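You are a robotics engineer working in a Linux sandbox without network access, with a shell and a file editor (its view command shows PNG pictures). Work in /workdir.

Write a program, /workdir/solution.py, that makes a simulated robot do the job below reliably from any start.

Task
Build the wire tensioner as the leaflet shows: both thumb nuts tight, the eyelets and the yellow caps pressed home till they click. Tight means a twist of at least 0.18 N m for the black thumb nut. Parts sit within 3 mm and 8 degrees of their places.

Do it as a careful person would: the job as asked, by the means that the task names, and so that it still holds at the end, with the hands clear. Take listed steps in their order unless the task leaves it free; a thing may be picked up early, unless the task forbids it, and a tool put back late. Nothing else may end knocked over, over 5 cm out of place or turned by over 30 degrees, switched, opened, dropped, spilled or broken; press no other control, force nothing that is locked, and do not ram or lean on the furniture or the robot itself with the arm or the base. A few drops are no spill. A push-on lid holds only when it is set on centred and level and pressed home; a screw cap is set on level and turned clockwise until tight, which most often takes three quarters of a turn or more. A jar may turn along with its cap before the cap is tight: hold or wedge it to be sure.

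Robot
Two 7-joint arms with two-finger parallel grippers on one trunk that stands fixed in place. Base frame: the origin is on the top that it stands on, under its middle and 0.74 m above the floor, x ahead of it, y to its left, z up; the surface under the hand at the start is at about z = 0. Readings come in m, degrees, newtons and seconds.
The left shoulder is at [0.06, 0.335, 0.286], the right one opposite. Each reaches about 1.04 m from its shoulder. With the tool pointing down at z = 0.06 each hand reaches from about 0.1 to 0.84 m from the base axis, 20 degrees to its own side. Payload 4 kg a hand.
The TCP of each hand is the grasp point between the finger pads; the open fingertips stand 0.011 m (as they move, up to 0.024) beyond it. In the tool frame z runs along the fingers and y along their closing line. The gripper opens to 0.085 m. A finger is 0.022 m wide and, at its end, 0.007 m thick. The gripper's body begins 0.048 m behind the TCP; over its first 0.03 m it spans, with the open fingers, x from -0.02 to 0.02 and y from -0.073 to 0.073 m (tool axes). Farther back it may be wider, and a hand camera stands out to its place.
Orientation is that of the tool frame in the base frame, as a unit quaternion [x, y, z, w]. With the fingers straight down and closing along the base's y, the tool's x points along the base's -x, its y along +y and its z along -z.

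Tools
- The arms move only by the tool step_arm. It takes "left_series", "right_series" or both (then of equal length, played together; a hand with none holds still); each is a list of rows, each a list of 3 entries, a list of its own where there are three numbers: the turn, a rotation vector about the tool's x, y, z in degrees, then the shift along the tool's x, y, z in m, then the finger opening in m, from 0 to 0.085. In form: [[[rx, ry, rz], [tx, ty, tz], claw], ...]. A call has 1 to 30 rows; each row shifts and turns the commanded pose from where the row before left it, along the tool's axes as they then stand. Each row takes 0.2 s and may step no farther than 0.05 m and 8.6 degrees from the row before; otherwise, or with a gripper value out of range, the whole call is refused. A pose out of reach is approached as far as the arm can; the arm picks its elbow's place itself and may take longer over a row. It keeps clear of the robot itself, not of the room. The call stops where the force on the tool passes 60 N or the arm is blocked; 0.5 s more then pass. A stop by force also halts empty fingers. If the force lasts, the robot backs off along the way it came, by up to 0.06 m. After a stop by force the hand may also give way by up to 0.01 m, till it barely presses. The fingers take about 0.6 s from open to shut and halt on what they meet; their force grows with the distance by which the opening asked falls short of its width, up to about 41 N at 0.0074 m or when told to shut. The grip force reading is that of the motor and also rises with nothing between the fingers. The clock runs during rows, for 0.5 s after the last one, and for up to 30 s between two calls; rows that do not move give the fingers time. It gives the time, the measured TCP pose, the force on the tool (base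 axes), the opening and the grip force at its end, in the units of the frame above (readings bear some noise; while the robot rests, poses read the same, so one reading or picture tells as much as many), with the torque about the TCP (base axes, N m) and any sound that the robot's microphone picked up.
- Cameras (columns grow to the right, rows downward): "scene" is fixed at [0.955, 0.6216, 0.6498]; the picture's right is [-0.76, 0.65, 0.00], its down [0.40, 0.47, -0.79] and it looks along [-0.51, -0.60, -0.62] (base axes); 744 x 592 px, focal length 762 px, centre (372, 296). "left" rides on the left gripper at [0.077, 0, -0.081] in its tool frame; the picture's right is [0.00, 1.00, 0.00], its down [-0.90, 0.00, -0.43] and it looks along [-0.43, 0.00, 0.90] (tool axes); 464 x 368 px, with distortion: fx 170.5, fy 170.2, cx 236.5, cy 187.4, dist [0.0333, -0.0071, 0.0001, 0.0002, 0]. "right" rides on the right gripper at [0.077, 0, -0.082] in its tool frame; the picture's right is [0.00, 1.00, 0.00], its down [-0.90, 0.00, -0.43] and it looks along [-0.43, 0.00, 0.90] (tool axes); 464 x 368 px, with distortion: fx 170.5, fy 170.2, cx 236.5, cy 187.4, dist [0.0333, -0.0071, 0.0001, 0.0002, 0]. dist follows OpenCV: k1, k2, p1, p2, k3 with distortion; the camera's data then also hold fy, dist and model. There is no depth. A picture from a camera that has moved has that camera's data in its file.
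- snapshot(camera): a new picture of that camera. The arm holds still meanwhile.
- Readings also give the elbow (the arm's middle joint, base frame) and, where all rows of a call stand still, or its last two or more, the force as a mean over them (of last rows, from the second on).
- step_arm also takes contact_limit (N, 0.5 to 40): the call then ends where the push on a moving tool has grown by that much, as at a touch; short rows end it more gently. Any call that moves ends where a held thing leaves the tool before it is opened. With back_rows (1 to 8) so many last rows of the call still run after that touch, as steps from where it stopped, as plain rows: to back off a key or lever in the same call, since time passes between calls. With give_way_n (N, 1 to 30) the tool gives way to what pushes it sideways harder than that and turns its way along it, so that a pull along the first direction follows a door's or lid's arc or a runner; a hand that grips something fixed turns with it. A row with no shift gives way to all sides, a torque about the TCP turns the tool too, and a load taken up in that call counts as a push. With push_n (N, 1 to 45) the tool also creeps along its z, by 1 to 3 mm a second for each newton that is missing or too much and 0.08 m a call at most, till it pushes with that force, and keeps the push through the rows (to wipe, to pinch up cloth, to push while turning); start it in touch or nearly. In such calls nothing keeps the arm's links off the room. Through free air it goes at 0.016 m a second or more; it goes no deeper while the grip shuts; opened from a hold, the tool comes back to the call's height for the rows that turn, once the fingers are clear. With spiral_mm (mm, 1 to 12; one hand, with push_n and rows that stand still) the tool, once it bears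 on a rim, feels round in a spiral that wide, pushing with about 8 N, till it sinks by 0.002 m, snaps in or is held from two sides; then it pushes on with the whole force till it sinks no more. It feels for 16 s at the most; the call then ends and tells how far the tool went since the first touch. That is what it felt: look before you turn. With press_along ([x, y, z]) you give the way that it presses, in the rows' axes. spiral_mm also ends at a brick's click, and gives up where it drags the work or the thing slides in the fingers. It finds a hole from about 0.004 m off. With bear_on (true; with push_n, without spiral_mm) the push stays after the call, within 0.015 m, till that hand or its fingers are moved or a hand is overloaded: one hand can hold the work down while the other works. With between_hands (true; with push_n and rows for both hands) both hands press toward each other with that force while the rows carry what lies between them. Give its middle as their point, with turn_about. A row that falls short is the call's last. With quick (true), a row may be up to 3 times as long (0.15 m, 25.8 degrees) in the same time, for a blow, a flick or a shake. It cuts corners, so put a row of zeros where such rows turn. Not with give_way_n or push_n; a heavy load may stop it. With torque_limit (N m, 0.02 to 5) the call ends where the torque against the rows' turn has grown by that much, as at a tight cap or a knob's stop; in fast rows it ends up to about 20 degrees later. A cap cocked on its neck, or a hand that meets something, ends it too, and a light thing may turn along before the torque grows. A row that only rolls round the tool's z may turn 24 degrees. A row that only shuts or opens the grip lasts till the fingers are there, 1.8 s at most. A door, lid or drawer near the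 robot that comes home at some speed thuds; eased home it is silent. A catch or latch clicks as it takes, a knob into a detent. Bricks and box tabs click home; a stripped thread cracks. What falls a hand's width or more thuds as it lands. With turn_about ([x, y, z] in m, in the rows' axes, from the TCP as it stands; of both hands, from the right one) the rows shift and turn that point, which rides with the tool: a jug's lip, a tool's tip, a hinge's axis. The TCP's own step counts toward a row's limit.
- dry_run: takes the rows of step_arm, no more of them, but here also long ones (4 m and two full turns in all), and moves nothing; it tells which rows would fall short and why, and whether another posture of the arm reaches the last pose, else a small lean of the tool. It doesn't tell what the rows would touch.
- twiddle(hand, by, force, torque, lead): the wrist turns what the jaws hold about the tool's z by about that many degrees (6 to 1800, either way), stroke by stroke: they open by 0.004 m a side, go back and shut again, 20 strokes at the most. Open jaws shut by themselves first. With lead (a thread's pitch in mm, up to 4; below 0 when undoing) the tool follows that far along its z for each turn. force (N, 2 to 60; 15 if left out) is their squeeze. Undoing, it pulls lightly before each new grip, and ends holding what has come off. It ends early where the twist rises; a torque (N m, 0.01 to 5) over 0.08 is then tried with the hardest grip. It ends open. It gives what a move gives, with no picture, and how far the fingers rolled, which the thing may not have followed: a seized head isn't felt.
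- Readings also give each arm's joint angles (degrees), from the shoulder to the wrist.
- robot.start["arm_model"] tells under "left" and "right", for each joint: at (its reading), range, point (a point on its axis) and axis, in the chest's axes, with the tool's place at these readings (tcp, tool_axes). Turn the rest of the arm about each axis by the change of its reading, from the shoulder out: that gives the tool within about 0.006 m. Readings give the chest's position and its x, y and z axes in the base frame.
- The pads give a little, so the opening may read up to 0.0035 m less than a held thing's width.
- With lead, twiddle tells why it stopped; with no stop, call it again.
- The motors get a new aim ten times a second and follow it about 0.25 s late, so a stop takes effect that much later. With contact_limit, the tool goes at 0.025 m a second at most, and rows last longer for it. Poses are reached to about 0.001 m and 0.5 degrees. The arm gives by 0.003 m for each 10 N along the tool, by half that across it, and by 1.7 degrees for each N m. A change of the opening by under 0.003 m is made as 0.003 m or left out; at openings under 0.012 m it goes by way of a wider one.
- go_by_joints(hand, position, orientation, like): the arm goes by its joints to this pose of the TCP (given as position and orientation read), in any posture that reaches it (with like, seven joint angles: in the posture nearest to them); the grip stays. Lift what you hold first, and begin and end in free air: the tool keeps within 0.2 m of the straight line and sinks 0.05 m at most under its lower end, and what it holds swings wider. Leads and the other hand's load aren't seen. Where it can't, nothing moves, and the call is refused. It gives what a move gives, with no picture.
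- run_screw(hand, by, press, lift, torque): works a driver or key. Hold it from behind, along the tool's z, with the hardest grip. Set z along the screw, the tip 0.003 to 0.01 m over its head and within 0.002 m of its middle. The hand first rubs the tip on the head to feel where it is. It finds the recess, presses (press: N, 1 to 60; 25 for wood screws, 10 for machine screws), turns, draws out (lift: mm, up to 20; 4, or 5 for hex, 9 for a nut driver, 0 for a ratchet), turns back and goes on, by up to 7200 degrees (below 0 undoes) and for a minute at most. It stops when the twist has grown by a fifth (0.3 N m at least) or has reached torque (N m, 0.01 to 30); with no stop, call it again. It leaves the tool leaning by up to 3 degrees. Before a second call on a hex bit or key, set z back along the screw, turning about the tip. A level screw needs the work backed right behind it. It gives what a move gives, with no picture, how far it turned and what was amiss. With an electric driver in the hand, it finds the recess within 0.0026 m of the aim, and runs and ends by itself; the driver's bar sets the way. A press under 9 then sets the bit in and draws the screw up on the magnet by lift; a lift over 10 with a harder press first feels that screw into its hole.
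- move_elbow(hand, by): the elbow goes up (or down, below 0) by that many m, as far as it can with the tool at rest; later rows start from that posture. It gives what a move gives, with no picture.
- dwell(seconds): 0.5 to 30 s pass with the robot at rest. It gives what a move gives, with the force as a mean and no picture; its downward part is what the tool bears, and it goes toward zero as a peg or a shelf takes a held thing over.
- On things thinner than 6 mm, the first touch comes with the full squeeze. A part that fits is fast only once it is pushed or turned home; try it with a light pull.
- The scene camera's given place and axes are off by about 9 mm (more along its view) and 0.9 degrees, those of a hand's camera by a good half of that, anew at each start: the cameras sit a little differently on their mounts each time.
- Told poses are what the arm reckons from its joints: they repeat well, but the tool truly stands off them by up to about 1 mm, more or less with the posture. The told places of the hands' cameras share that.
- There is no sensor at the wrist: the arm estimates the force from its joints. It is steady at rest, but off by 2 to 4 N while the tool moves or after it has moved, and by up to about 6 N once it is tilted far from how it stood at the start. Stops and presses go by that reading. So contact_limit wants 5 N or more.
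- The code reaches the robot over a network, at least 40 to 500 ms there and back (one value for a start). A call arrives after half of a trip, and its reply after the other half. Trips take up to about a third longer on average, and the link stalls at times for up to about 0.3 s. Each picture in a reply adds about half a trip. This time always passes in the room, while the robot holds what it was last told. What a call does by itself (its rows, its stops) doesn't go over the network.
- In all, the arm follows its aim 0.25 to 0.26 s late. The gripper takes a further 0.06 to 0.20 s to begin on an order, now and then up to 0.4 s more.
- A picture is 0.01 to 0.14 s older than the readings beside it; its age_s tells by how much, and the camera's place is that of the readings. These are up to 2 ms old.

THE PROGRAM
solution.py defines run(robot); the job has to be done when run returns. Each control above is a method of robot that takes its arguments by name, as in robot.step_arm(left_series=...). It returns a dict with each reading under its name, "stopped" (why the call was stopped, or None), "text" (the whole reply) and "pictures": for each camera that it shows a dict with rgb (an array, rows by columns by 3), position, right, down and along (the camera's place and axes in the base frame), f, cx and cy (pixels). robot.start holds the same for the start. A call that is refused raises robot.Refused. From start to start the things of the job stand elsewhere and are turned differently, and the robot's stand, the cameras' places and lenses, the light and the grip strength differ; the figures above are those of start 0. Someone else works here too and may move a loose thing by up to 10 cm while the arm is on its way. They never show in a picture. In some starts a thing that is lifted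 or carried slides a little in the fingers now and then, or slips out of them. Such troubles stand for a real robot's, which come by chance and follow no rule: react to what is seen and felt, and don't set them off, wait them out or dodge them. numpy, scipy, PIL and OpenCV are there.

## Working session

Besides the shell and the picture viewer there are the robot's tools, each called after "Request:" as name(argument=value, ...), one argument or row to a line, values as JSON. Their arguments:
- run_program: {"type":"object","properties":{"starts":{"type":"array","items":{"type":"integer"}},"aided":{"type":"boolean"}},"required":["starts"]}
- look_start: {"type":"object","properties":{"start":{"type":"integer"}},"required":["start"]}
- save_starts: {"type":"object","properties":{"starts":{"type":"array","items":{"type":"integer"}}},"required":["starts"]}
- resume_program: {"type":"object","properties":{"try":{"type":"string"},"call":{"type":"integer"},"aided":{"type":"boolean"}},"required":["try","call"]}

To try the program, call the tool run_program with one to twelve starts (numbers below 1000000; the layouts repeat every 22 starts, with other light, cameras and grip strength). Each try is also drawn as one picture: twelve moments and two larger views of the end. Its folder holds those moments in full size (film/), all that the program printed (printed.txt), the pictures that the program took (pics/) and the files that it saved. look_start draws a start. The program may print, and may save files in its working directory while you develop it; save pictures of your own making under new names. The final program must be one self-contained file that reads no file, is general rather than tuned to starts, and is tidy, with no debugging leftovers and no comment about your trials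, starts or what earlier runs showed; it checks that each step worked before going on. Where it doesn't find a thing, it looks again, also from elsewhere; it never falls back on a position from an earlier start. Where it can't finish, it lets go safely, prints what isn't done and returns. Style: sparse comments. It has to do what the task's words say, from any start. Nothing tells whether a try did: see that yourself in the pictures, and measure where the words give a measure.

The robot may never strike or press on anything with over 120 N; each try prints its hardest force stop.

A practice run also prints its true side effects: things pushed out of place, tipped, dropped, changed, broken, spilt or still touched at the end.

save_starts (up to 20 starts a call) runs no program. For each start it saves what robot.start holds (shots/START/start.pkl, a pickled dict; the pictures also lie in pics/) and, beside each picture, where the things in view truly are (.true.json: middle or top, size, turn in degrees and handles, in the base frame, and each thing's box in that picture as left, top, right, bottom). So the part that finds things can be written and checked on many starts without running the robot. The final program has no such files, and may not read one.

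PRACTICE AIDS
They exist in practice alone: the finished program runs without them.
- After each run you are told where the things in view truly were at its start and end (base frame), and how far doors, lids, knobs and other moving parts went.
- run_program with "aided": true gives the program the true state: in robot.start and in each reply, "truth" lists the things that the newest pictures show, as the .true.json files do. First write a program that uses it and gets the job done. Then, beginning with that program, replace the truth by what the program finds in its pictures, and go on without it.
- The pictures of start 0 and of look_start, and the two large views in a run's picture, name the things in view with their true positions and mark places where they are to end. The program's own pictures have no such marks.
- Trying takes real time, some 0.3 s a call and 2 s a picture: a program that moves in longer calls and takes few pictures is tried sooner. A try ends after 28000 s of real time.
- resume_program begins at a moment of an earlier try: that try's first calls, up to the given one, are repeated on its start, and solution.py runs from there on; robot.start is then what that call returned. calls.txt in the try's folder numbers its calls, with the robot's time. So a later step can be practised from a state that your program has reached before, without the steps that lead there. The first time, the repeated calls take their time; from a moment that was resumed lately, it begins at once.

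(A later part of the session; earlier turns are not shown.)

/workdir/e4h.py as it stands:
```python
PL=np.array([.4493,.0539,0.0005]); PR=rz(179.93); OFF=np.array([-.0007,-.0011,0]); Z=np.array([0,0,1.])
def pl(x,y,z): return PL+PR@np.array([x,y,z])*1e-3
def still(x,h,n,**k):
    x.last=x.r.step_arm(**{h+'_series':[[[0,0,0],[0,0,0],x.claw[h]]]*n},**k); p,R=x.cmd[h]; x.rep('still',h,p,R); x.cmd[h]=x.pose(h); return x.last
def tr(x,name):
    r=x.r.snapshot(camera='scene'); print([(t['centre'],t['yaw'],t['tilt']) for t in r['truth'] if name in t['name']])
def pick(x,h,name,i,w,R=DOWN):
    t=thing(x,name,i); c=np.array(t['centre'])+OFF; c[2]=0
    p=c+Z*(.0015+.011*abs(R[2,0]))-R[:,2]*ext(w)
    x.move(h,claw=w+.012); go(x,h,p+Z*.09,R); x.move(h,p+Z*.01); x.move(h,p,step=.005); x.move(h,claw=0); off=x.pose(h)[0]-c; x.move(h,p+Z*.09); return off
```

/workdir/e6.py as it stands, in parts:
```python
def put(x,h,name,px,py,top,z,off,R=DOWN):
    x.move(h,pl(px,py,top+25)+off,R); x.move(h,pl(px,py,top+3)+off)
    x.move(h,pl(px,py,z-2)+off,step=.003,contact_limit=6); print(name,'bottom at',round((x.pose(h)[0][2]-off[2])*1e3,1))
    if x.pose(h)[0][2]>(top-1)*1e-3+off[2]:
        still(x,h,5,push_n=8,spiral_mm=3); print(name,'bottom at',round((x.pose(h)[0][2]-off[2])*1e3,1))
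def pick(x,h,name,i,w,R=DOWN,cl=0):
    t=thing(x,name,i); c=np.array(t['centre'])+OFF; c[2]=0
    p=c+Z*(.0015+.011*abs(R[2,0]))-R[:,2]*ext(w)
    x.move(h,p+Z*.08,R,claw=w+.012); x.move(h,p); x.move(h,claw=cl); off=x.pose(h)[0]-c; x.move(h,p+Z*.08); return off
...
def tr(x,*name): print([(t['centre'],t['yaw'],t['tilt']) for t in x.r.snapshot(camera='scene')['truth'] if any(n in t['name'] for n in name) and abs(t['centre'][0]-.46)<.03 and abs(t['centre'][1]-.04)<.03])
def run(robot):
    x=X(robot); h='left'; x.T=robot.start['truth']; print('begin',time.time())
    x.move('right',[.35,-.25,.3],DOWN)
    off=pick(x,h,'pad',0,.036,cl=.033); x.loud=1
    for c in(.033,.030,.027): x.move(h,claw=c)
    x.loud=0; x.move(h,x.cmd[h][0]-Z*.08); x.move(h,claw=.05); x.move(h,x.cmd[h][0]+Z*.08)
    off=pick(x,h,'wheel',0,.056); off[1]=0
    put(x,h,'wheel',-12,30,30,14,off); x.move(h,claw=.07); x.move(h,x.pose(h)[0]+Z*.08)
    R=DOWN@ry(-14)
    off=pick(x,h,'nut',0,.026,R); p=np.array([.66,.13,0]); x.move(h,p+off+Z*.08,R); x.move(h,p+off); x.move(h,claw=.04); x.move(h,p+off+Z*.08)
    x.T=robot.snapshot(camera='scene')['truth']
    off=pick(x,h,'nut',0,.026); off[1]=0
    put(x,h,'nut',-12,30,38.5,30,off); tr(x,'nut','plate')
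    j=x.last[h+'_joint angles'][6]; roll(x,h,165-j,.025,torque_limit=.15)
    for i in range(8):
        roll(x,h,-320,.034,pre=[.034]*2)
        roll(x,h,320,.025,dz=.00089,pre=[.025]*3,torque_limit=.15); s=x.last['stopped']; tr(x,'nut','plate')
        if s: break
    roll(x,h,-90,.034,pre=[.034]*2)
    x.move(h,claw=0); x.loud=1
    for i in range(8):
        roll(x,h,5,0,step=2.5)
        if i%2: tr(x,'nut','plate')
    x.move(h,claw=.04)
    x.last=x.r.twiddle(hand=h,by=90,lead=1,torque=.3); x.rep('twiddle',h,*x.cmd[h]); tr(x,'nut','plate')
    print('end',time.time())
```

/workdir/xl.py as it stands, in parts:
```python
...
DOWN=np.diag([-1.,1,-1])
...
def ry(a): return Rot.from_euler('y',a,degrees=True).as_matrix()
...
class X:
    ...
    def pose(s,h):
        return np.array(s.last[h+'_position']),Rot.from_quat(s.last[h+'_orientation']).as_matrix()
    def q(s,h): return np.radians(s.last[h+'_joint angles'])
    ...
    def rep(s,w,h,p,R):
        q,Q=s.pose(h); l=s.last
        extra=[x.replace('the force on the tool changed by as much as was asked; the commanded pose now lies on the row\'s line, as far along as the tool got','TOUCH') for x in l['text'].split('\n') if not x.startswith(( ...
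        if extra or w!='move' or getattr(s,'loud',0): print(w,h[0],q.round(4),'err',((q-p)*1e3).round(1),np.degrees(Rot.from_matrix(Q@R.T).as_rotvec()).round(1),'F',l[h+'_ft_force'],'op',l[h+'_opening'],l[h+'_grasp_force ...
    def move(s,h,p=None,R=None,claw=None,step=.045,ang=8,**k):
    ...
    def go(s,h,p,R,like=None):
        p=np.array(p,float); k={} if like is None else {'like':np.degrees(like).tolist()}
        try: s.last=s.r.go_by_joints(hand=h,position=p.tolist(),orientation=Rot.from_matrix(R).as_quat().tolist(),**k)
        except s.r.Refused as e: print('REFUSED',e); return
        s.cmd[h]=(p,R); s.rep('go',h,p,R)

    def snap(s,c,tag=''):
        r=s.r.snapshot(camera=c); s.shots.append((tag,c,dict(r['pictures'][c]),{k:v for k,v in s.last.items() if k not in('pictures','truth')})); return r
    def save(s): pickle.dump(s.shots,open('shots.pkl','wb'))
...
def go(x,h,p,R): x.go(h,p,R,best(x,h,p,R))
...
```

Request:
run_program(
  starts=[11,33,55,77],
  aided=true,
)

```text
start 11: the program ran to its end; ended at 81 s after 58 calls; force stops 0; side effects: none; picture: runs/009_start11/film.png
truly, at the start (base frame, m): tensioner plate middle [0.45, 0.055, 0.029], turned 180.0 degrees; steel pressure disc middle [0.514, -0.15, 0.004], turned -68.0 degrees; white wiper pad middle [0.675, 0.058, 0.005], turned -124.0 degrees; white wiper pad middle [0.66, -0.077, 0.005], turned -31.0 degrees; steel pressure disc middle [0.698, 0.207, 0.004], turned -180.0 degrees; tension wheel middle [0.554, -0.077, 0.008], turned -6.0 degrees; orange dancer arm middle [0.16, 0.168, 0.016], turned -150.0 degrees; pink guide pulley middle [0.251, 0.094, 0.006], turned -50.0 degrees; pink guide pulley middle [0.194, 0.001, 0.006], turned -73.0 degrees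; black thumb nut middle [0.754, 0.009, 0.008], turned 72.0 degrees; black thumb nut middle [0.822, 0.099, 0.008], turned -39.0 degrees; yellow retaining cap middle [0.25, -0.058, 0.007], turned -165.0 degrees; yellow retaining cap middle [0.33, 0.24, 0.007], turned 75.0 degrees; yellow retaining cap middle [0.39, 0.157, 0.007], turned -174.0 degrees; red wire eyelet middle [0.427, 0.222, 0.007], turned 111.0 degrees; red wire eyelet middle [0.627, -0.156, 0.007], turned 51.0 degrees
truly, at the end (base frame, m): tensioner plate middle [0.451, 0.055, 0.029], turned -180.0 degrees; steel pressure disc middle [0.514, -0.15, 0.004], turned -68.0 degrees; white wiper pad middle [0.674, 0.057, 0.005], turned -125.0 degrees; white wiper pad middle [0.66, -0.077, 0.005], turned -31.0 degrees; steel pressure disc middle [0.698, 0.207, 0.004], turned -180.0 degrees; tension wheel middle [0.463, 0.025, 0.022], turned -6.0 degrees; orange dancer arm middle [0.16, 0.168, 0.016], turned -150.0 degrees; pink guide pulley middle [0.251, 0.094, 0.006], turned -50.0 degrees; pink guide pulley middle [0.194, 0.001, 0.006], turned -73.0 degrees; black thumb nut middle [0.463, 0.025, 0.044], turned -153.0 degrees; black thumb nut middle [0.822, 0.099, 0.008], turned -39.0 degrees; yellow retaining cap middle [0.25, -0.058, 0.007], turned -165.0 degrees; yellow retaining cap middle [0.33, 0.24, 0.007], turned 75.0 degrees; yellow retaining cap middle [0.39, 0.157, 0.007], turned -174.0 degrees; red wire eyelet middle [0.427, 0.222, 0.007], turned 111.0 degrees; red wire eyelet middle [0.627, -0.156, 0.007], turned 51.0 degrees
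0 j7 152.6->-75.3 l [0.4625 0.0238 0.0631] err [0. 0. 0.] [0. 0. 0.] F [-1.2, -0.1, 0.8] op 0.0341 0.0 T [0.06, -0.24, 0.0] t 56.7 real 74 
roll 320 j7 -75.3->-19.8 l [0.4631 0.0243 0.0621] err [0. 0. 0.] [0. 0. 0.] F [-0.5, 1.3, 0.1] op 0.0255 1.7 T [-0.12, -0.22, 0.14] t 59.9 real 79 ['stopped in row 7 (left hand): the torque grew by the amount asked; the commanded pose is now the measured one']
[([0.45, 0.055, 0.029], -180.0, 0), ([0.463, 0.025, 0.044], -23.0, 0)]
roll -90 j7 -19.8->-77.2 l [0.4626 0.0243 0.0623] err [0. 0. 0.] [0. 0. 0.] F [0.3, 0.4, 0.5] op 0.0343 0.1 T [-0.19, -0.02, 0.02] t 62.4 real 83 
roll 5 j7 -77.2->-72.8 l [0.4618 0.0239 0.0618] err [0. 0. 0.] [0. 0. 0.] F [-3.2, 0.9, 0.4] op 0.0253 38.4 T [-0.28, -0.08, 0.08] t 64.4 real 86 
roll 5 j7 -72.8->-68.6 l [0.4617 0.0239 0.0618] err [0. 0. 0.] [0. 0. 0.] F [-2.9, -0.5, 0.4] op 0.0253 39.3 T [-0.03, 0.03, 0.18] t 65.4 real 88 
[([0.45, 0.055, 0.029], -180.0, 0), ([0.463, 0.025, 0.044], -33.0, 0)]
roll 5 j7 -68.6->-64.2 l [0.4617 0.024  0.0618] err [0. 0. 0.] [0. 0. 0.] F [-4.6, -1.7, 0.5] op 0.0253 38.7 T [-0.02, -0.11, 0.14] t 66.5 real 91 
roll 5 j7 -64.2->-60.0 l [0.4616 0.024  0.0617] err [0. 0. 0.] [0. 0. 0.] F [-4.2, 1.3, 2.5] op 0.0253 39.5 T [-0.29, -0.08, 0.3] t 67.5 real 93 
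[([0.45, 0.055, 0.029], -180.0, 0), ([0.463, 0.025, 0.044], -43.0, 0)]
roll 5 j7 -60.0->-55.7 l [0.4616 0.024  0.0617] err [0. 0. 0.] [0. 0. 0.] F [-5.4, 0.9, 1.0] op 0.0253 38.2 T [-0.23, -0.28, 0.27] t 68.6 real 96 
roll 5 j7 -55.7->-51.1 l [0.4615 0.024  0.0617] err [0. 0. 0.] [0. 0. 0.] F [-4.7, 1.9, 2.9] op 0.0253 38.8 T [-0.3, -0.07, 0.19] t 69.6 real 97 
[([0.45, 0.055, 0.029], -180.0, 0), ([0.463, 0.025, 0.044], -53.0, 0)]
roll 5 j7 -51.1->-47.0 l [0.4615 0.0241 0.0617] err [0. 0. 0.] [0. 0. 0.] F [-4.6, 1.2, 1.8] op 0.0253 38.9 T [-0.35, -0.17, 0.21] t 70.8 real 100 
roll 5 j7 -47.0->-41.8 l [0.4614 0.0242 0.0617] err [0. 0. 0.] [0. 0. 0.] F [-5.6, 0.9, 3.1] op 0.0253 38.6 T [-0.06, -0.42, 0.01] t 71.8 real 102 
[([0.45, 0.055, 0.029], -180.0, 0), ([0.463, 0.025, 0.044], -63.0, 0)]
move l [0.4628 0.0241 0.0614] err [ 1.4 -0.1 -0.3] [ 0.3 -0.4  0. ] F [-1.4, 0.2, 1.4] op 0.0405 0.0 T [0.1, -0.42, 0.02] t 73.1 real 105 
twiddle l [0.4623 0.0239 0.061 ] err [ 0.9 -0.3 -0.7] [  0.4  -0.2 -89.9] F [-0.6, 1.0, 1.9] op 0.0385 0.2 T [-0.17, -0.21, 0.07] t 80.6 real 117 ['fingers rolled: 90.0', 'strokes: 2']
[([0.451, 0.055, 0.029], -180.0, 0), ([0.463, 0.025, 0.044], -153.0, 0)]
end 1798492977.8434937

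start 33: the program ran to its end; ended at 140 s after 66 calls; force stops 0; side effects: none; picture: runs/009_start33/film.png
truly, at the start (base frame, m): tensioner plate middle [0.45, 0.055, 0.029], turned -180.0 degrees; steel pressure disc middle [0.514, -0.15, 0.004], turned -68.0 degrees; white wiper pad middle [0.675, 0.058, 0.005], turned -124.0 degrees; white wiper pad middle [0.66, -0.077, 0.005], turned -31.0 degrees; steel pressure disc middle [0.698, 0.207, 0.004], turned -180.0 degrees; tension wheel middle [0.554, -0.077, 0.008], turned -6.0 degrees; orange dancer arm middle [0.16, 0.168, 0.016], turned -150.0 degrees; pink guide pulley middle [0.251, 0.094, 0.006], turned -50.0 degrees; pink guide pulley middle [0.194, 0.001, 0.006], turned -73.0 degrees; black thumb nut middle [0.754, 0.009, 0.008], turned 72.0 degrees; black thumb nut middle [0.822, 0.099, 0.008], turned -39.0 degrees; yellow retaining cap middle [0.25, -0.058, 0.007], turned -165.0 degrees; yellow retaining cap middle [0.33, 0.24, 0.007], turned 75.0 degrees; yellow retaining cap middle [0.39, 0.157, 0.007], turned -174.0 degrees; red wire eyelet middle [0.427, 0.222, 0.007], turned 111.0 degrees; red wire eyelet middle [0.627, -0.156, 0.007], turned 51.0 degrees
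truly, at the end (base frame, m): tensioner plate middle [0.45, 0.055, 0.029], turned -180.0 degrees; steel pressure disc middle [0.514, -0.15, 0.004], turned -68.0 degrees; white wiper pad middle [0.675, 0.066, 0.005], turned -124.0 degrees; white wiper pad middle [0.66, -0.077, 0.005], turned -31.0 degrees; steel pressure disc middle [0.698, 0.207, 0.004], turned -180.0 degrees; tension wheel middle [0.554, -0.077, 0.008], turned -6.0 degrees; orange dancer arm middle [0.16, 0.168, 0.016], turned -150.0 degrees; pink guide pulley middle [0.251, 0.094, 0.006], turned -50.0 degrees; pink guide pulley middle [0.194, 0.001, 0.006], turned -73.0 degrees; black thumb nut middle [0.754, 0.009, 0.008], turned 72.0 degrees; black thumb nut middle [0.822, 0.099, 0.008], turned -39.0 degrees; yellow retaining cap middle [0.25, -0.058, 0.007], turned -165.0 degrees; yellow retaining cap middle [0.33, 0.24, 0.007], turned 75.0 degrees; yellow retaining cap middle [0.39, 0.157, 0.007], turned -174.0 degrees; red wire eyelet middle [0.427, 0.222, 0.007], turned 111.0 degrees; red wire eyelet middle [0.627, -0.156, 0.007], turned 51.0 degrees
4 l [0.2603 0.1409 0.025 ] err [0. 0. 0.] [0. 0. 0.] F [-0.3, -0.8, 2.7] op 0.0339 0.5 T [-0.07, -0.15, 0.01] t 121.6 real 126 
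roll 320 j7 -176.4->-155.2 l [0.2611 0.1426 0.0254] err [0. 0. 0.] [0. 0. 0.] F [-2.1, 0.8, 2.3] op 0.0249 0.1 T [-0.07, -0.37, -0.07] t 124.7 real 129 ['stopped in row 5 (left hand): the torque grew by the amount asked; the commanded pose is now the measured one']
[([0.45, 0.055, 0.029], -180.0, 0)]
roll -90 j7 -155.2->-175.3 l [0.2621 0.143  0.0264] err [0. 0. 0.] [0. 0. 0.] F [-0.3, 1.5, -1.5] op 0.0339 0.1 T [-0.13, -0.09, 0.07] t 126.6 real 132 ['left hand out of reach, approached as far as the arm can: row 4 (row 4: joint 1, 7 at its end (1 is at the shoulder); short by 0.001 m and 19.0 degrees)']
roll 5 j7 -175.3->-171.0 l [0.2617 0.1427 0.0264] err [0. 0. 0.] [0. 0. 0.] F [-0.9, 1.2, -1.9] op 0.0 30.3 T [-0.09, -0.15, 0.0] t 128.8 real 134 
roll 5 j7 -171.0->-165.9 l [0.2619 0.1427 0.0265] err [0. 0. 0.] [0. 0. 0.] F [-1.1, 1.9, -0.4] op 0.0 29.6 T [-0.33, -0.21, -0.01] t 129.8 real 136 
[([0.45, 0.055, 0.029], -180.0, 0)]
roll 5 j7 -165.9->-162.2 l [0.2617 0.1434 0.0264] err [0. 0. 0.] [0. 0. 0.] F [-1.2, 0.9, -0.2] op 0.0 30.1 T [-0.13, -0.32, 0.08] t 130.9 real 138 
roll 5 j7 -162.2->-157.1 l [0.2613 0.1433 0.0263] err [0. 0. 0.] [0. 0. 0.] F [-1.1, 0.7, -0.3] op 0.0 29.8 T [-0.2, -0.14, 0.15] t 131.9 real 139 
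[([0.45, 0.055, 0.029], -180.0, 0)]
roll 5 j7 -157.1->-153.0 l [0.2616 0.1434 0.0264] err [0. 0. 0.] [0. 0. 0.] F [-0.6, 1.5, 0.7] op 0.0 29.7 T [-0.15, -0.18, -0.02] t 133.0 real 141 
roll 5 j7 -153.0->-148.1 l [0.2613 0.1433 0.0264] err [0. 0. 0.] [0. 0. 0.] F [-1.7, 1.8, 0.0] op 0.0 30.3 T [-0.2, -0.24, 0.02] t 134.0 real 142 
[([0.45, 0.055, 0.029], -180.0, 0)]
roll 5 j7 -148.1->-143.9 l [0.2616 0.1438 0.0265] err [0. 0. 0.] [0. 0. 0.] F [-0.9, 1.9, -0.5] op 0.0 30.1 T [-0.27, -0.28, 0.01] t 135.2 real 144 
roll 5 j7 -143.9->-139.2 l [0.2612 0.1433 0.0266] err [0. 0. 0.] [0. 0. 0.] F [-1.2, 0.5, -0.7] op 0.0 29.9 T [-0.15, -0.26, 0.16] t 136.2 real 145 
[([0.45, 0.055, 0.029], -180.0, 0)]
move l [0.2613 0.1433 0.0265] err [ 0.1  0.  -0.1] [ 0.  -0.   0.1] F [-1.2, 0.6, -0.8] op 0.04 0.1 T [-0.16, -0.25, 0.16] t 137.5 real 148 
twiddle l [0.2613 0.1433 0.0265] err [ 0.1  0.  -0.1] [ 0.  -0.   0.1] F [-1.3, 0.6, -0.7] op 0.0 29.6 T [-0.16, -0.26, 0.16] t 139.8 real 150 ['fingers rolled: 0.0', 'strokes: 0', 'stopped: the jaws are shut, and hold nothing']
[([0.45, 0.055, 0.029], -180.0, 0)]
end 1798493011.302034

start 55: the program ran to its end; ended at 88 s after 58 calls; force stops 0; side effects: none; picture: runs/009_start55/film.png
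truly, at the start (base frame, m): tensioner plate middle [0.45, 0.055, 0.029], turned 180.0 degrees; steel pressure disc middle [0.514, -0.15, 0.004], turned -68.0 degrees; white wiper pad middle [0.675, 0.058, 0.005], turned -124.0 degrees; white wiper pad middle [0.66, -0.077, 0.005], turned -31.0 degrees; steel pressure disc middle [0.698, 0.207, 0.004], turned -180.0 degrees; tension wheel middle [0.554, -0.077, 0.008], turned -6.0 degrees; orange dancer arm middle [0.16, 0.168, 0.016], turned -150.0 degrees; pink guide pulley middle [0.251, 0.094, 0.006], turned -50.0 degrees; pink guide pulley middle [0.194, 0.001, 0.006], turned -73.0 degrees; black thumb nut middle [0.754, 0.009, 0.008], turned 72.0 degrees; black thumb nut middle [0.822, 0.099, 0.008], turned -39.0 degrees; yellow retaining cap middle [0.25, -0.058, 0.007], turned -165.0 degrees; yellow retaining cap middle [0.33, 0.24, 0.007], turned 75.0 degrees; yellow retaining cap middle [0.39, 0.157, 0.007], turned -174.0 degrees; red wire eyelet middle [0.427, 0.222, 0.007], turned 111.0 degrees; red wire eyelet middle [0.627, -0.156, 0.007], turned 51.0 degrees
truly, at the end (base frame, m): tensioner plate middle [0.45, 0.055, 0.029], turned 180.0 degrees; steel pressure disc middle [0.514, -0.15, 0.004], turned -68.0 degrees; white wiper pad middle [0.674, 0.058, 0.005], turned -129.0 degrees; white wiper pad middle [0.66, -0.077, 0.005], turned -31.0 degrees; steel pressure disc middle [0.698, 0.207, 0.004], turned -180.0 degrees; tension wheel middle [0.462, 0.025, 0.022], turned -7.0 degrees; orange dancer arm middle [0.16, 0.168, 0.016], turned -150.0 degrees; pink guide pulley middle [0.251, 0.094, 0.006], turned -50.0 degrees; pink guide pulley middle [0.194, 0.001, 0.006], turned -73.0 degrees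; black thumb nut middle [0.462, 0.025, 0.044], turned -86.0 degrees; black thumb nut middle [0.822, 0.099, 0.008], turned -39.0 degrees; yellow retaining cap middle [0.25, -0.058, 0.007], turned -165.0 degrees; yellow retaining cap middle [0.33, 0.24, 0.007], turned 75.0 degrees; yellow retaining cap middle [0.39, 0.157, 0.007], turned -174.0 degrees; red wire eyelet middle [0.427, 0.222, 0.007], turned 111.0 degrees; red wire eyelet middle [0.627, -0.156, 0.007], turned 51.0 degrees
 -320 j7 146.0->-91.2 l [0.4618 0.0243 0.0623] err [0. 0. 0.] [0. 0. 0.] F [-0.2, -0.1, 1.0] op 0.0337 0.2 T [0.09, -0.33, 0.01] t 62.2 real 79 
roll 320 j7 -91.2->-67.2 l [0.4622 0.0251 0.0618] err [0. 0. 0.] [0. 0. 0.] F [-0.5, 0.7, 1.7] op 0.0265 9.4 T [-0.04, -0.36, 0.17] t 64.8 real 83 ['stopped in row 5 (left hand): the torque grew by the amount asked; the commanded pose is now the measured one']
[([0.45, 0.055, 0.029], 180.0, 0), ([0.462, 0.025, 0.044], 42.0, 0)]
roll -90 j7 -67.2->-142.9 l [0.4624 0.0251 0.0612] err [0. 0. 0.] [0. 0. 0.] F [1.2, 1.1, 0.5] op 0.034 0.1 T [-0.25, 0.0, 0.05] t 68.0 real 87 
roll 5 j7 -142.7->-138.1 l [0.4619 0.0246 0.0617] err [0. 0. 0.] [0. 0. 0.] F [1.5, -1.6, 2.7] op 0.0259 43.0 T [-0.27, -0.38, 0.06] t 70.3 real 91 
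roll 5 j7 -138.1->-133.4 l [0.4618 0.0246 0.0616] err [0. 0. 0.] [0. 0. 0.] F [1.4, -3.0, 1.7] op 0.0259 44.2 T [0.15, -0.27, -0.02] t 71.4 real 93 
[([0.45, 0.055, 0.029], 180.0, 0), ([0.462, 0.025, 0.044], 32.0, 0)]
roll 5 j7 -133.4->-128.7 l [0.4619 0.0246 0.0616] err [0. 0. 0.] [0. 0. 0.] F [0.1, -3.6, 0.8] op 0.0259 43.5 T [0.24, -0.56, 0.02] t 72.8 real 96 
roll 5 j7 -128.7->-123.5 l [0.4618 0.0246 0.0616] err [0. 0. 0.] [0. 0. 0.] F [0.4, -3.8, 0.9] op 0.0259 43.6 T [0.28, -0.32, 0.09] t 73.9 real 98 
[([0.45, 0.055, 0.029], 180.0, 0), ([0.462, 0.025, 0.044], 23.0, 0)]
roll 5 j7 -123.5->-119.0 l [0.4618 0.0246 0.0615] err [0. 0. 0.] [0. 0. 0.] F [-0.2, -1.0, 0.8] op 0.0259 43.5 T [0.14, -0.42, 0.08] t 75.3 real 101 
roll 5 j7 -119.0->-114.0 l [0.4618 0.0246 0.0615] err [0. 0. 0.] [0. 0. 0.] F [0.0, -2.9, 1.2] op 0.0259 43.6 T [0.1, -0.44, 0.1] t 76.4 real 103 
[([0.45, 0.055, 0.029], 180.0, 0), ([0.462, 0.025, 0.044], 13.0, 0)]
roll 5 j7 -114.0->-109.7 l [0.4618 0.0246 0.0615] err [0. 0. 0.] [0. 0. 0.] F [0.0, -2.3, 0.6] op 0.0259 44.3 T [0.43, -0.33, -0.03] t 77.8 real 106 
roll 5 j7 -109.7->-104.5 l [0.4618 0.0246 0.0615] err [0. 0. 0.] [0. 0. 0.] F [0.0, -2.7, 1.4] op 0.0259 43.5 T [0.37, -0.29, 0.05] t 78.9 real 108 
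[([0.45, 0.055, 0.029], 180.0, 0), ([0.462, 0.025, 0.044], 3.0, 0)]
move l [0.4621 0.0254 0.0615] err [0.3 0.8 0. ] [ 0.4  0.3 -0.2] F [-0.3, 0.1, 1.5] op 0.0396 0.2 T [0.3, -0.19, 0.02] t 80.3 real 111 
twiddle l [0.4623 0.0247 0.0611] err [ 0.5  0.1 -0.4] [  0.7   0.7 -89.7] F [-0.5, -0.6, 0.2] op 0.0389 0.0 T [0.15, -0.36, -0.07] t 87.9 real 122 ['fingers rolled: 90.0', 'strokes: 2']
[([0.45, 0.055, 0.029], 180.0, 0), ([0.462, 0.025, 0.044], -86.0, 0)]
end 1798492981.6444788

start 77: the program ran to its end; ended at 118 s after 60 calls; force stops 0; side effects: none; picture: runs/009_start77/film.png
truly, at the start (base frame, m): tensioner plate middle [0.45, 0.055, 0.029], turned -180.0 degrees; steel pressure disc middle [0.514, -0.15, 0.004], turned -68.0 degrees; white wiper pad middle [0.675, 0.058, 0.005], turned -124.0 degrees; white wiper pad middle [0.66, -0.077, 0.005], turned -31.0 degrees; steel pressure disc middle [0.698, 0.207, 0.004], turned -180.0 degrees; tension wheel middle [0.554, -0.077, 0.008], turned -6.0 degrees; orange dancer arm middle [0.16, 0.168, 0.016], turned -150.0 degrees; pink guide pulley middle [0.251, 0.094, 0.006], turned -50.0 degrees; pink guide pulley middle [0.194, 0.001, 0.006], turned -73.0 degrees; black thumb nut middle [0.754, 0.009, 0.008], turned 72.0 degrees; black thumb nut middle [0.822, 0.099, 0.008], turned -39.0 degrees; yellow retaining cap middle [0.25, -0.058, 0.007], turned -165.0 degrees; yellow retaining cap middle [0.33, 0.24, 0.007], turned 75.0 degrees; yellow retaining cap middle [0.39, 0.157, 0.007], turned -174.0 degrees; red wire eyelet middle [0.427, 0.222, 0.007], turned 111.0 degrees; red wire eyelet middle [0.627, -0.156, 0.007], turned 51.0 degrees
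truly, at the end (base frame, m): tensioner plate middle [0.45, 0.055, 0.029], turned -180.0 degrees; steel pressure disc middle [0.514, -0.15, 0.004], turned -68.0 degrees; white wiper pad middle [0.674, 0.061, 0.005], turned -125.0 degrees; white wiper pad middle [0.66, -0.077, 0.005], turned -31.0 degrees; steel pressure disc middle [0.698, 0.207, 0.004], turned -180.0 degrees; tension wheel middle [0.554, -0.077, 0.008], turned -6.0 degrees; orange dancer arm middle [0.16, 0.168, 0.016], turned -150.0 degrees; pink guide pulley middle [0.251, 0.094, 0.006], turned -50.0 degrees; pink guide pulley middle [0.194, 0.001, 0.006], turned -73.0 degrees; black thumb nut middle [0.754, 0.009, 0.008], turned 72.0 degrees; black thumb nut middle [0.822, 0.099, 0.008], turned -39.0 degrees; yellow retaining cap middle [0.25, -0.058, 0.007], turned -165.0 degrees; yellow retaining cap middle [0.33, 0.24, 0.007], turned 75.0 degrees; yellow retaining cap middle [0.39, 0.157, 0.007], turned -174.0 degrees; red wire eyelet middle [0.427, 0.222, 0.007], turned 111.0 degrees; red wire eyelet middle [0.627, -0.156, 0.007], turned 51.0 degrees
hand out of reach, approached as far as the arm can: row 15 (row 15: joint 1, 7 at its end (1 is at the shoulder); short by 0.001 m and 7.0 degrees)']
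roll 320 j7 -175.4->-159.3 l [0.267  0.1433 0.0256] err [0. 0. 0.] [0. 0. 0.] F [-2.3, 1.0, -1.1] op 0.0248 0.1 T [0.15, -0.21, -0.02] t 100.1 real 101 ['stopped in row 5 (left hand): the torque grew by the amount asked; the commanded pose is now the measured one']
[([0.45, 0.055, 0.029], -180.0, 0)]
roll -90 j7 -159.3->-175.2 l [0.2679 0.1431 0.0271] err [0. 0. 0.] [0. 0. 0.] F [-1.4, 2.3, -1.8] op 0.0341 0.1 T [0.01, -0.09, -0.05] t 102.5 real 104 ['left hand out of reach, approached as far as the arm can: row 4 (row 4: joint 1, 7 at its end (1 is at the shoulder); short by 0.001 m and 21.0 degrees)']
roll 5 j7 -175.2->-171.0 l [0.2679 0.1426 0.0271] err [0. 0. 0.] [0. 0. 0.] F [-1.0, 1.4, -0.9] op 0.0 25.8 T [0.0, 0.0, 0.09] t 104.9 real 106 
roll 5 j7 -171.0->-166.7 l [0.2688 0.143  0.0275] err [0. 0. 0.] [0. 0. 0.] F [-1.6, 0.4, 0.6] op 0.0 26.0 T [0.14, -0.2, 0.03] t 106.0 real 107 
[([0.45, 0.055, 0.029], -180.0, 0)]
roll 5 j7 -166.7->-162.4 l [0.2686 0.1433 0.0274] err [0. 0. 0.] [0. 0. 0.] F [-0.6, 0.7, 0.4] op 0.0 25.8 T [0.15, 0.05, 0.07] t 107.3 real 110 
roll 5 j7 -162.4->-157.9 l [0.2687 0.1431 0.0274] err [0. 0. 0.] [0. 0. 0.] F [-1.7, 0.0, 0.2] op 0.0 25.9 T [0.18, -0.18, 0.0] t 108.5 real 111 
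[([0.45, 0.055, 0.029], -180.0, 0)]
roll 5 j7 -157.9->-153.7 l [0.2677 0.1433 0.0273] err [0. 0. 0.] [0. 0. 0.] F [-0.4, 0.7, 0.4] op 0.0 25.8 T [0.18, 0.04, 0.09] t 109.8 real 113 
roll 5 j7 -153.7->-149.2 l [0.2681 0.1427 0.0272] err [0. 0. 0.] [0. 0. 0.] F [-1.7, 2.0, -0.4] op 0.0 25.7 T [-0.03, -0.25, -0.06] t 110.9 real 114 
[([0.45, 0.055, 0.029], -180.0, 0)]
roll 5 j7 -149.2->-144.3 l [0.2681 0.1433 0.0274] err [0. 0. 0.] [0. 0. 0.] F [-1.1, 2.9, -1.3] op 0.0 25.8 T [-0.19, -0.17, -0.01] t 112.3 real 116 
roll 5 j7 -144.3->-139.8 l [0.2682 0.1429 0.0274] err [0. 0. 0.] [0. 0. 0.] F [0.0, 1.6, -0.4] op 0.0 25.5 T [-0.03, 0.16, 0.0] t 113.3 real 117 
[([0.45, 0.055, 0.029], -180.0, 0)]
move l [0.2681 0.1429 0.0273] err [-0.1  0.  -0.1] [0. 0. 0.] F [0.0, 1.6, -0.4] op 0.04 0.1 T [-0.03, 0.16, 0.0] t 114.9 real 119 
twiddle l [0.2681 0.143  0.0273] err [-0.1  0.1 -0.1] [ 0.  -0.   0.1] F [0.0, 1.6, -0.3] op 0.0 26.0 T [-0.02, 0.15, -0.01] t 117.4 real 121 ['fingers rolled: 0.0', 'strokes: 0', 'stopped: the jaws are shut, and hold nothing']
[([0.45, 0.055, 0.029], -180.0, 0)]
end 1798492980.9296706
```

```bash
cd /workdir; f(){ sed 's/ left / /; s/; the commanded pose is now the measured one//; s/ (left hand)//; s/err \[0. 0. 0.\] \[0. 0. 0.\]//; s/  */ /g' $1; }; f runs/009_start11/printed.txt | head -17 | cut -c1-240; echo; f runs/009_start33/printed.txt | head -7 | cut -c1-330; echo;  f runs/009_start55/printed.txt | sed -n 2,4p | cut -c1-200; sed -n 20,30p /tmp/ps.log
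```

```text
begin 1798492859.663269
move l [0.6742 0.0568 0.1025] err [-0.1 -0.1 -1.7] [ 0. -0.1 -0.1] F [1.0, 0.4, 0.7] op 0.0337 0.1 T [-0.05, 0.13, 0.07] t 6.7 real 8 ['stopped in row 2: the held thing the tool']
move l [0.6744 0.0568 0.1027] err [0.2 0. 0.2] [0.1 0.1 0. ] F [1.1, 0.5, 0.9] op 0.0337 0.1 T [-0.05, 0.13, 0.07] t 7.5 real 8 
move l [0.6744 0.0568 0.1026] err [0.2 0. 0.1] [0.1 0.1 0. ] F [1.1, 0.4, 0.9] op 0.0304 0.0 T [-0.04, 0.14, 0.07] t 8.8 real 10 
move l [0.6744 0.0568 0.1026] err [0.2 0. 0.1] [0.1 0.1 0. ] F [1.1, 0.3, 0.9] op 0.0275 0.2 T [-0.03, 0.13, 0.07] t 10.1 real 11 
wheel bottom at 14.1
move l [0.4623 0.0243 0.0625] err [0.4 0.4 7.9] [0.1 0. 0. ] F [-0.9, 0.9, 0.7] op 0.0255 38.6 T [-0.2, -0.2, 0.1] t 49.4 real 64 ['stopped in row 5: TOUCH']
nut bottom at 36.4
[([0.45, 0.055, 0.029], -180.0, 0), ([0.463, 0.025, 0.045], 73.0, 0)]
roll 64.1 j7 100.9->152.6 l [0.4623 0.0242 0.0635] F [-0.8, 0.9, 2.5] op 0.026 23.3 T [-0.08, -0.15, 0.05] t 51.1 real 68 
roll -320 j7 152.6->-75.3 l [0.4625 0.0238 0.0631] F [-1.2, -0.1, 0.8] op 0.0341 0.0 T [0.06, -0.24, 0.0] t 56.7 real 74 
roll 320 j7 -75.3->-19.8 l [0.4631 0.0243 0.0621] F [-0.5, 1.3, 0.1] op 0.0255 1.7 T [-0.12, -0.22, 0.14] t 59.9 real 79 ['stopped in row 7: the torque grew by the amount asked']
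[([0.45, 0.055, 0.029], -180.0, 0), ([0.463, 0.025, 0.044], -23.0, 0)]
roll -90 j7 -19.8->-77.2 l [0.4626 0.0243 0.0623] F [0.3, 0.4, 0.5] op 0.0343 0.1 T [-0.19, -0.02, 0.02] t 62.4 real 83 
roll 5 j7 -77.2->-72.8 l [0.4618 0.0239 0.0618] F [-3.2, 0.9, 0.4] op 0.0253 38.4 T [-0.28, -0.08, 0.08] t 64.4 real 86 
roll 5 j7 -72.8->-68.6 l [0.4617 0.0239 0.0618] F [-2.9, -0.5, 0.4] op 0.0253 39.3 T [-0.03, 0.03, 0.18] t 65.4 real 88 
[([0.45, 0.055, 0.029], -180.0, 0), ([0.463, 0.025, 0.044], -33.0, 0)]

begin 1798492860.2246768
move l [0.63 0.0871 0.1379] err [-44.3 30.2 33.7] [-0.1 0. 0.1] F [-0.4, 1.2, 0.7] op 0.0484 0.1 T [-0.24, -0.14, 0.03] t 4.5 real 4 ['left hand out of reach, approached as far as the arm can: row 9 (row 9: joint 1 at its end (1 is at the shoulder); short by 0.02 m and 0.0 degrees)']
move l [0.6302 0.087 0.1382] err [-44.1 30.1 34. ] [0. 0. 0.] F [-0.3, 0.5, 0.3] op 0.0333 0.0 T [-0.04, -0.06, 0.07] t 9.9 real 9 
move l [0.6302 0.087 0.1382] err [-44.1 30.1 34. ] [0. 0. 0.1] F [-0.3, 0.6, 0.2] op 0.0305 0.1 T [-0.04, -0.05, 0.06] t 11.2 real 10 
move l [0.6302 0.087 0.1382] err [-44.1 30.1 34. ] [0. 0. 0.1] F [-0.3, 0.6, 0.2] op 0.0272 0.1 T [-0.04, -0.05, 0.06] t 12.0 real 11 
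move l [0.6215 0.0806 0.1377] err [ 68.2 158.7 36.6] [-0.5 -0.2 0.1] F [0.6, 2.0, 0.0] op 0.0683 0.0 T [-0.14, 0.19, 0.13] t 16.3 real 16 ['left hand out of reach, approached as far as the arm can: row 1 (row 1: joint 1 at its end (1 is at the shoulder); short by 0.026 m and 0.0 degrees)']
wheel bottom at 48.2

move l [0.6741 0.0574 0.1034] err [-0.2 0.5 -0.8] [0. 0. 0.] F [0.0, 0.3, 1.8] op 0.0328 3.5 T [-0.07, -0.24, -0.03] t 10.1 real 11 
move l [0.6741 0.0574 0.1032] err [-0.2 0.5 -1. ] [0. 0. 0.] F [0.1, 0.4, 1.9] op 0.0295 0.1 T [-0.08, -0.24, -0.02] t 11.7 real 13 ['stopped in row 1: the held thing the tool']
move l [0.6741 0.0575 0.1032] err [0. 0.1 0. ] [0. 0. 0.] F [0.0, 0.3, 1.9] op 0.0268 0.1 T [-0.05, -0.25, -0.01] t 13.1 real 15 
21:21:12
%CPU   RSS COMMAND
21:21:22
%CPU   RSS COMMAND
```

```bash
cd /workdir; python3 - <<'E'
s=open('e6.py').read()
s=s[:s.index('def run')]+'''
def run(robot):
    import sys; sys.stdout=open('log.txt','w',buffering=1)
    x=X(robot); h='left'; x.T=robot.start['truth']
    f=robot.start['pictures']['scene']['position']; tq=TQ[round(float(f[0]),3)]; print('torque',tq)
    x.go('right',[.35,-.25,.3],DOWN,np.radians([0,10,0,100,0,70,170]))
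    x.go('left',[.4,.25,.3],DOWN,np.radians([0,20,-10,100,0,70,120]))
    off=pick(x,h,'wheel',0,.056); off[1]=0
    put(x,h,'wheel',-12,30,30,14,off); x.move(h,claw=.07); x.move(h,x.pose(h)[0]+Z*.08)
    R=DOWN@ry(-14)
    off=pick(x,h,'nut',0,.026,R); p=np.array([.66,.13,0]); x.move(h,p+off+Z*.08,R); x.move(h,p+off); x.move(h,claw=.04); x.move(h,p+off+Z*.08)
    x.T=robot.snapshot(camera='scene')['truth']
    off=pick(x,h,'nut',0,.026); off[1]=0
    put(x,h,'nut',-12,30,38.5,30,off); tr(x,'nut','plate'); print(x.last[h+'_joint angles'])
    def tw(by,t):
        x.last=x.r.twiddle(hand=h,by=by,lead=1,torque=t); x.rep(f'twiddle {by} {t}',h,*x.cmd[h]); print(x.last[h+'_joint angles']); tr(x,'nut','plate'); return x.last['stopped']
    for i in range(6):
        if tw(800,tq): break
    for t in(tq,.3,.45,.6,.9,1.5):
        if t>=tq: tw(90,t)
'''
import pickle
print([round(float(pickle.load(open(f'shots/{k}/start.pkl','rb'))['pictures']['scene']['position'][0]),3) for k in(11,33)])
open('e7.py','w').write('class D(dict):\n    def __missing__(s,k): return .4\nTQ=D({1.066:.12,%s:.22})\n'%round(float(pickle.load(open(f'shots/33/start.pkl','rb'))['pictures']['scene']['position'][0]),3)+s)
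E
cat am.py xl.py e4h.py e7.py > solution.py
```

```text
[1.066, 0.993]
```

Request:
run_program(
  starts=[11,33,55],
  aided=true,
)

```text
start 11: the program ran to its end; ended at 312 s after 46 calls; force stops 0; side effects: none; picture: runs/010_start11/film.png
truly, at the start (base frame, m): tensioner plate middle [0.45, 0.055, 0.029], turned 180.0 degrees; steel pressure disc middle [0.514, -0.15, 0.004], turned -68.0 degrees; white wiper pad middle [0.675, 0.058, 0.005], turned -124.0 degrees; white wiper pad middle [0.66, -0.077, 0.005], turned -31.0 degrees; steel pressure disc middle [0.698, 0.207, 0.004], turned -180.0 degrees; tension wheel middle [0.554, -0.077, 0.008], turned -6.0 degrees; orange dancer arm middle [0.16, 0.168, 0.016], turned -150.0 degrees; pink guide pulley middle [0.251, 0.094, 0.006], turned -50.0 degrees; pink guide pulley middle [0.194, 0.001, 0.006], turned -73.0 degrees; black thumb nut middle [0.754, 0.009, 0.008], turned 72.0 degrees; black thumb nut middle [0.822, 0.099, 0.008], turned -39.0 degrees; yellow retaining cap middle [0.25, -0.058, 0.007], turned -165.0 degrees; yellow retaining cap middle [0.33, 0.24, 0.007], turned 75.0 degrees; yellow retaining cap middle [0.39, 0.157, 0.007], turned -174.0 degrees; red wire eyelet middle [0.427, 0.222, 0.007], turned 111.0 degrees; red wire eyelet middle [0.627, -0.156, 0.007], turned 51.0 degrees
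truly, at the end (base frame, m): tensioner plate middle [0.45, 0.055, 0.029], turned 180.0 degrees; steel pressure disc middle [0.514, -0.15, 0.004], turned -68.0 degrees; white wiper pad middle [0.675, 0.058, 0.005], turned -124.0 degrees; white wiper pad middle [0.66, -0.077, 0.005], turned -31.0 degrees; steel pressure disc middle [0.698, 0.207, 0.004], turned -180.0 degrees; tension wheel middle [0.462, 0.025, 0.022], turned -6.0 degrees; orange dancer arm middle [0.16, 0.168, 0.016], turned -150.0 degrees; pink guide pulley middle [0.251, 0.094, 0.006], turned -50.0 degrees; pink guide pulley middle [0.194, 0.001, 0.006], turned -73.0 degrees; black thumb nut middle [0.462, 0.025, 0.039], turned 74.0 degrees; black thumb nut middle [0.822, 0.099, 0.008], turned -39.0 degrees; yellow retaining cap middle [0.25, -0.058, 0.007], turned -165.0 degrees; yellow retaining cap middle [0.33, 0.24, 0.007], turned 75.0 degrees; yellow retaining cap middle [0.39, 0.157, 0.007], turned -174.0 degrees; red wire eyelet middle [0.427, 0.222, 0.007], turned 111.0 degrees; red wire eyelet middle [0.627, -0.156, 0.007], turned 51.0 degrees

start 33: the program ran to its end; ended at 312 s after 46 calls; force stops 0; side effects: none; picture: runs/010_start33/film.png
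truly, at the start (base frame, m): tensioner plate middle [0.45, 0.055, 0.029], turned -180.0 degrees; steel pressure disc middle [0.514, -0.15, 0.004], turned -68.0 degrees; white wiper pad middle [0.675, 0.058, 0.005], turned -124.0 degrees; white wiper pad middle [0.66, -0.077, 0.005], turned -31.0 degrees; steel pressure disc middle [0.698, 0.207, 0.004], turned -180.0 degrees; tension wheel middle [0.554, -0.077, 0.008], turned -6.0 degrees; orange dancer arm middle [0.16, 0.168, 0.016], turned -150.0 degrees; pink guide pulley middle [0.251, 0.094, 0.006], turned -50.0 degrees; pink guide pulley middle [0.194, 0.001, 0.006], turned -73.0 degrees; black thumb nut middle [0.754, 0.009, 0.008], turned 72.0 degrees; black thumb nut middle [0.822, 0.099, 0.008], turned -39.0 degrees; yellow retaining cap middle [0.25, -0.058, 0.007], turned -165.0 degrees; yellow retaining cap middle [0.33, 0.24, 0.007], turned 75.0 degrees; yellow retaining cap middle [0.39, 0.157, 0.007], turned -174.0 degrees; red wire eyelet middle [0.427, 0.222, 0.007], turned 111.0 degrees; red wire eyelet middle [0.627, -0.156, 0.007], turned 51.0 degrees
truly, at the end (base frame, m): tensioner plate middle [0.45, 0.055, 0.029], turned -180.0 degrees; steel pressure disc middle [0.514, -0.15, 0.004], turned -68.0 degrees; white wiper pad middle [0.675, 0.058, 0.005], turned -124.0 degrees; white wiper pad middle [0.66, -0.077, 0.005], turned -31.0 degrees; steel pressure disc middle [0.698, 0.207, 0.004], turned -180.0 degrees; tension wheel middle [0.462, 0.025, 0.022], turned -7.0 degrees; orange dancer arm middle [0.16, 0.168, 0.016], turned -150.0 degrees; pink guide pulley middle [0.251, 0.094, 0.006], turned -50.0 degrees; pink guide pulley middle [0.194, 0.001, 0.006], turned -73.0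 degrees; black thumb nut middle [0.462, 0.025, 0.039], turned 74.0 degrees; black thumb nut middle [0.822, 0.099, 0.008], turned -39.0 degrees; yellow retaining cap middle [0.25, -0.058, 0.007], turned -165.0 degrees; yellow retaining cap middle [0.33, 0.24, 0.007], turned 75.0 degrees; yellow retaining cap middle [0.39, 0.157, 0.007], turned -174.0 degrees; red wire eyelet middle [0.427, 0.222, 0.007], turned 111.0 degrees; red wire eyelet middle [0.627, -0.156, 0.007], turned 51.0 degrees

start 55: the program ran to its end; ended at 312 s after 45 calls; force stops 0; side effects: none; picture: runs/010_start55/film.png
truly, at the start (base frame, m): tensioner plate middle [0.45, 0.055, 0.029], turned 180.0 degrees; steel pressure disc middle [0.514, -0.15, 0.004], turned -68.0 degrees; white wiper pad middle [0.675, 0.058, 0.005], turned -124.0 degrees; white wiper pad middle [0.66, -0.077, 0.005], turned -31.0 degrees; steel pressure disc middle [0.698, 0.207, 0.004], turned -180.0 degrees; tension wheel middle [0.554, -0.077, 0.008], turned -6.0 degrees; orange dancer arm middle [0.16, 0.168, 0.016], turned -150.0 degrees; pink guide pulley middle [0.251, 0.094, 0.006], turned -50.0 degrees; pink guide pulley middle [0.194, 0.001, 0.006], turned -73.0 degrees; black thumb nut middle [0.754, 0.009, 0.008], turned 72.0 degrees; black thumb nut middle [0.822, 0.099, 0.008], turned -39.0 degrees; yellow retaining cap middle [0.25, -0.058, 0.007], turned -165.0 degrees; yellow retaining cap middle [0.33, 0.24, 0.007], turned 75.0 degrees; yellow retaining cap middle [0.39, 0.157, 0.007], turned -174.0 degrees; red wire eyelet middle [0.427, 0.222, 0.007], turned 111.0 degrees; red wire eyelet middle [0.627, -0.156, 0.007], turned 51.0 degrees
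truly, at the end (base frame, m): tensioner plate middle [0.449, 0.055, 0.029], turned 180.0 degrees; steel pressure disc middle [0.514, -0.15, 0.004], turned -68.0 degrees; white wiper pad middle [0.675, 0.058, 0.005], turned -124.0 degrees; white wiper pad middle [0.66, -0.077, 0.005], turned -31.0 degrees; steel pressure disc middle [0.698, 0.207, 0.004], turned -180.0 degrees; tension wheel middle [0.461, 0.025, 0.022], turned -13.0 degrees; orange dancer arm middle [0.16, 0.168, 0.016], turned -150.0 degrees; pink guide pulley middle [0.251, 0.094, 0.006], turned -50.0 degrees; pink guide pulley middle [0.194, 0.001, 0.006], turned -73.0 degrees; black thumb nut middle [0.461, 0.025, 0.039], turned 60.0 degrees; black thumb nut middle [0.822, 0.099, 0.008], turned -39.0 degrees; yellow retaining cap middle [0.25, -0.058, 0.007], turned -165.0 degrees; yellow retaining cap middle [0.33, 0.24, 0.007], turned 75.0 degrees; yellow retaining cap middle [0.39, 0.157, 0.007], turned -174.0 degrees; red wire eyelet middle [0.427, 0.222, 0.007], turned 111.0 degrees; red wire eyelet middle [0.627, -0.156, 0.007], turned 51.0 degrees
```

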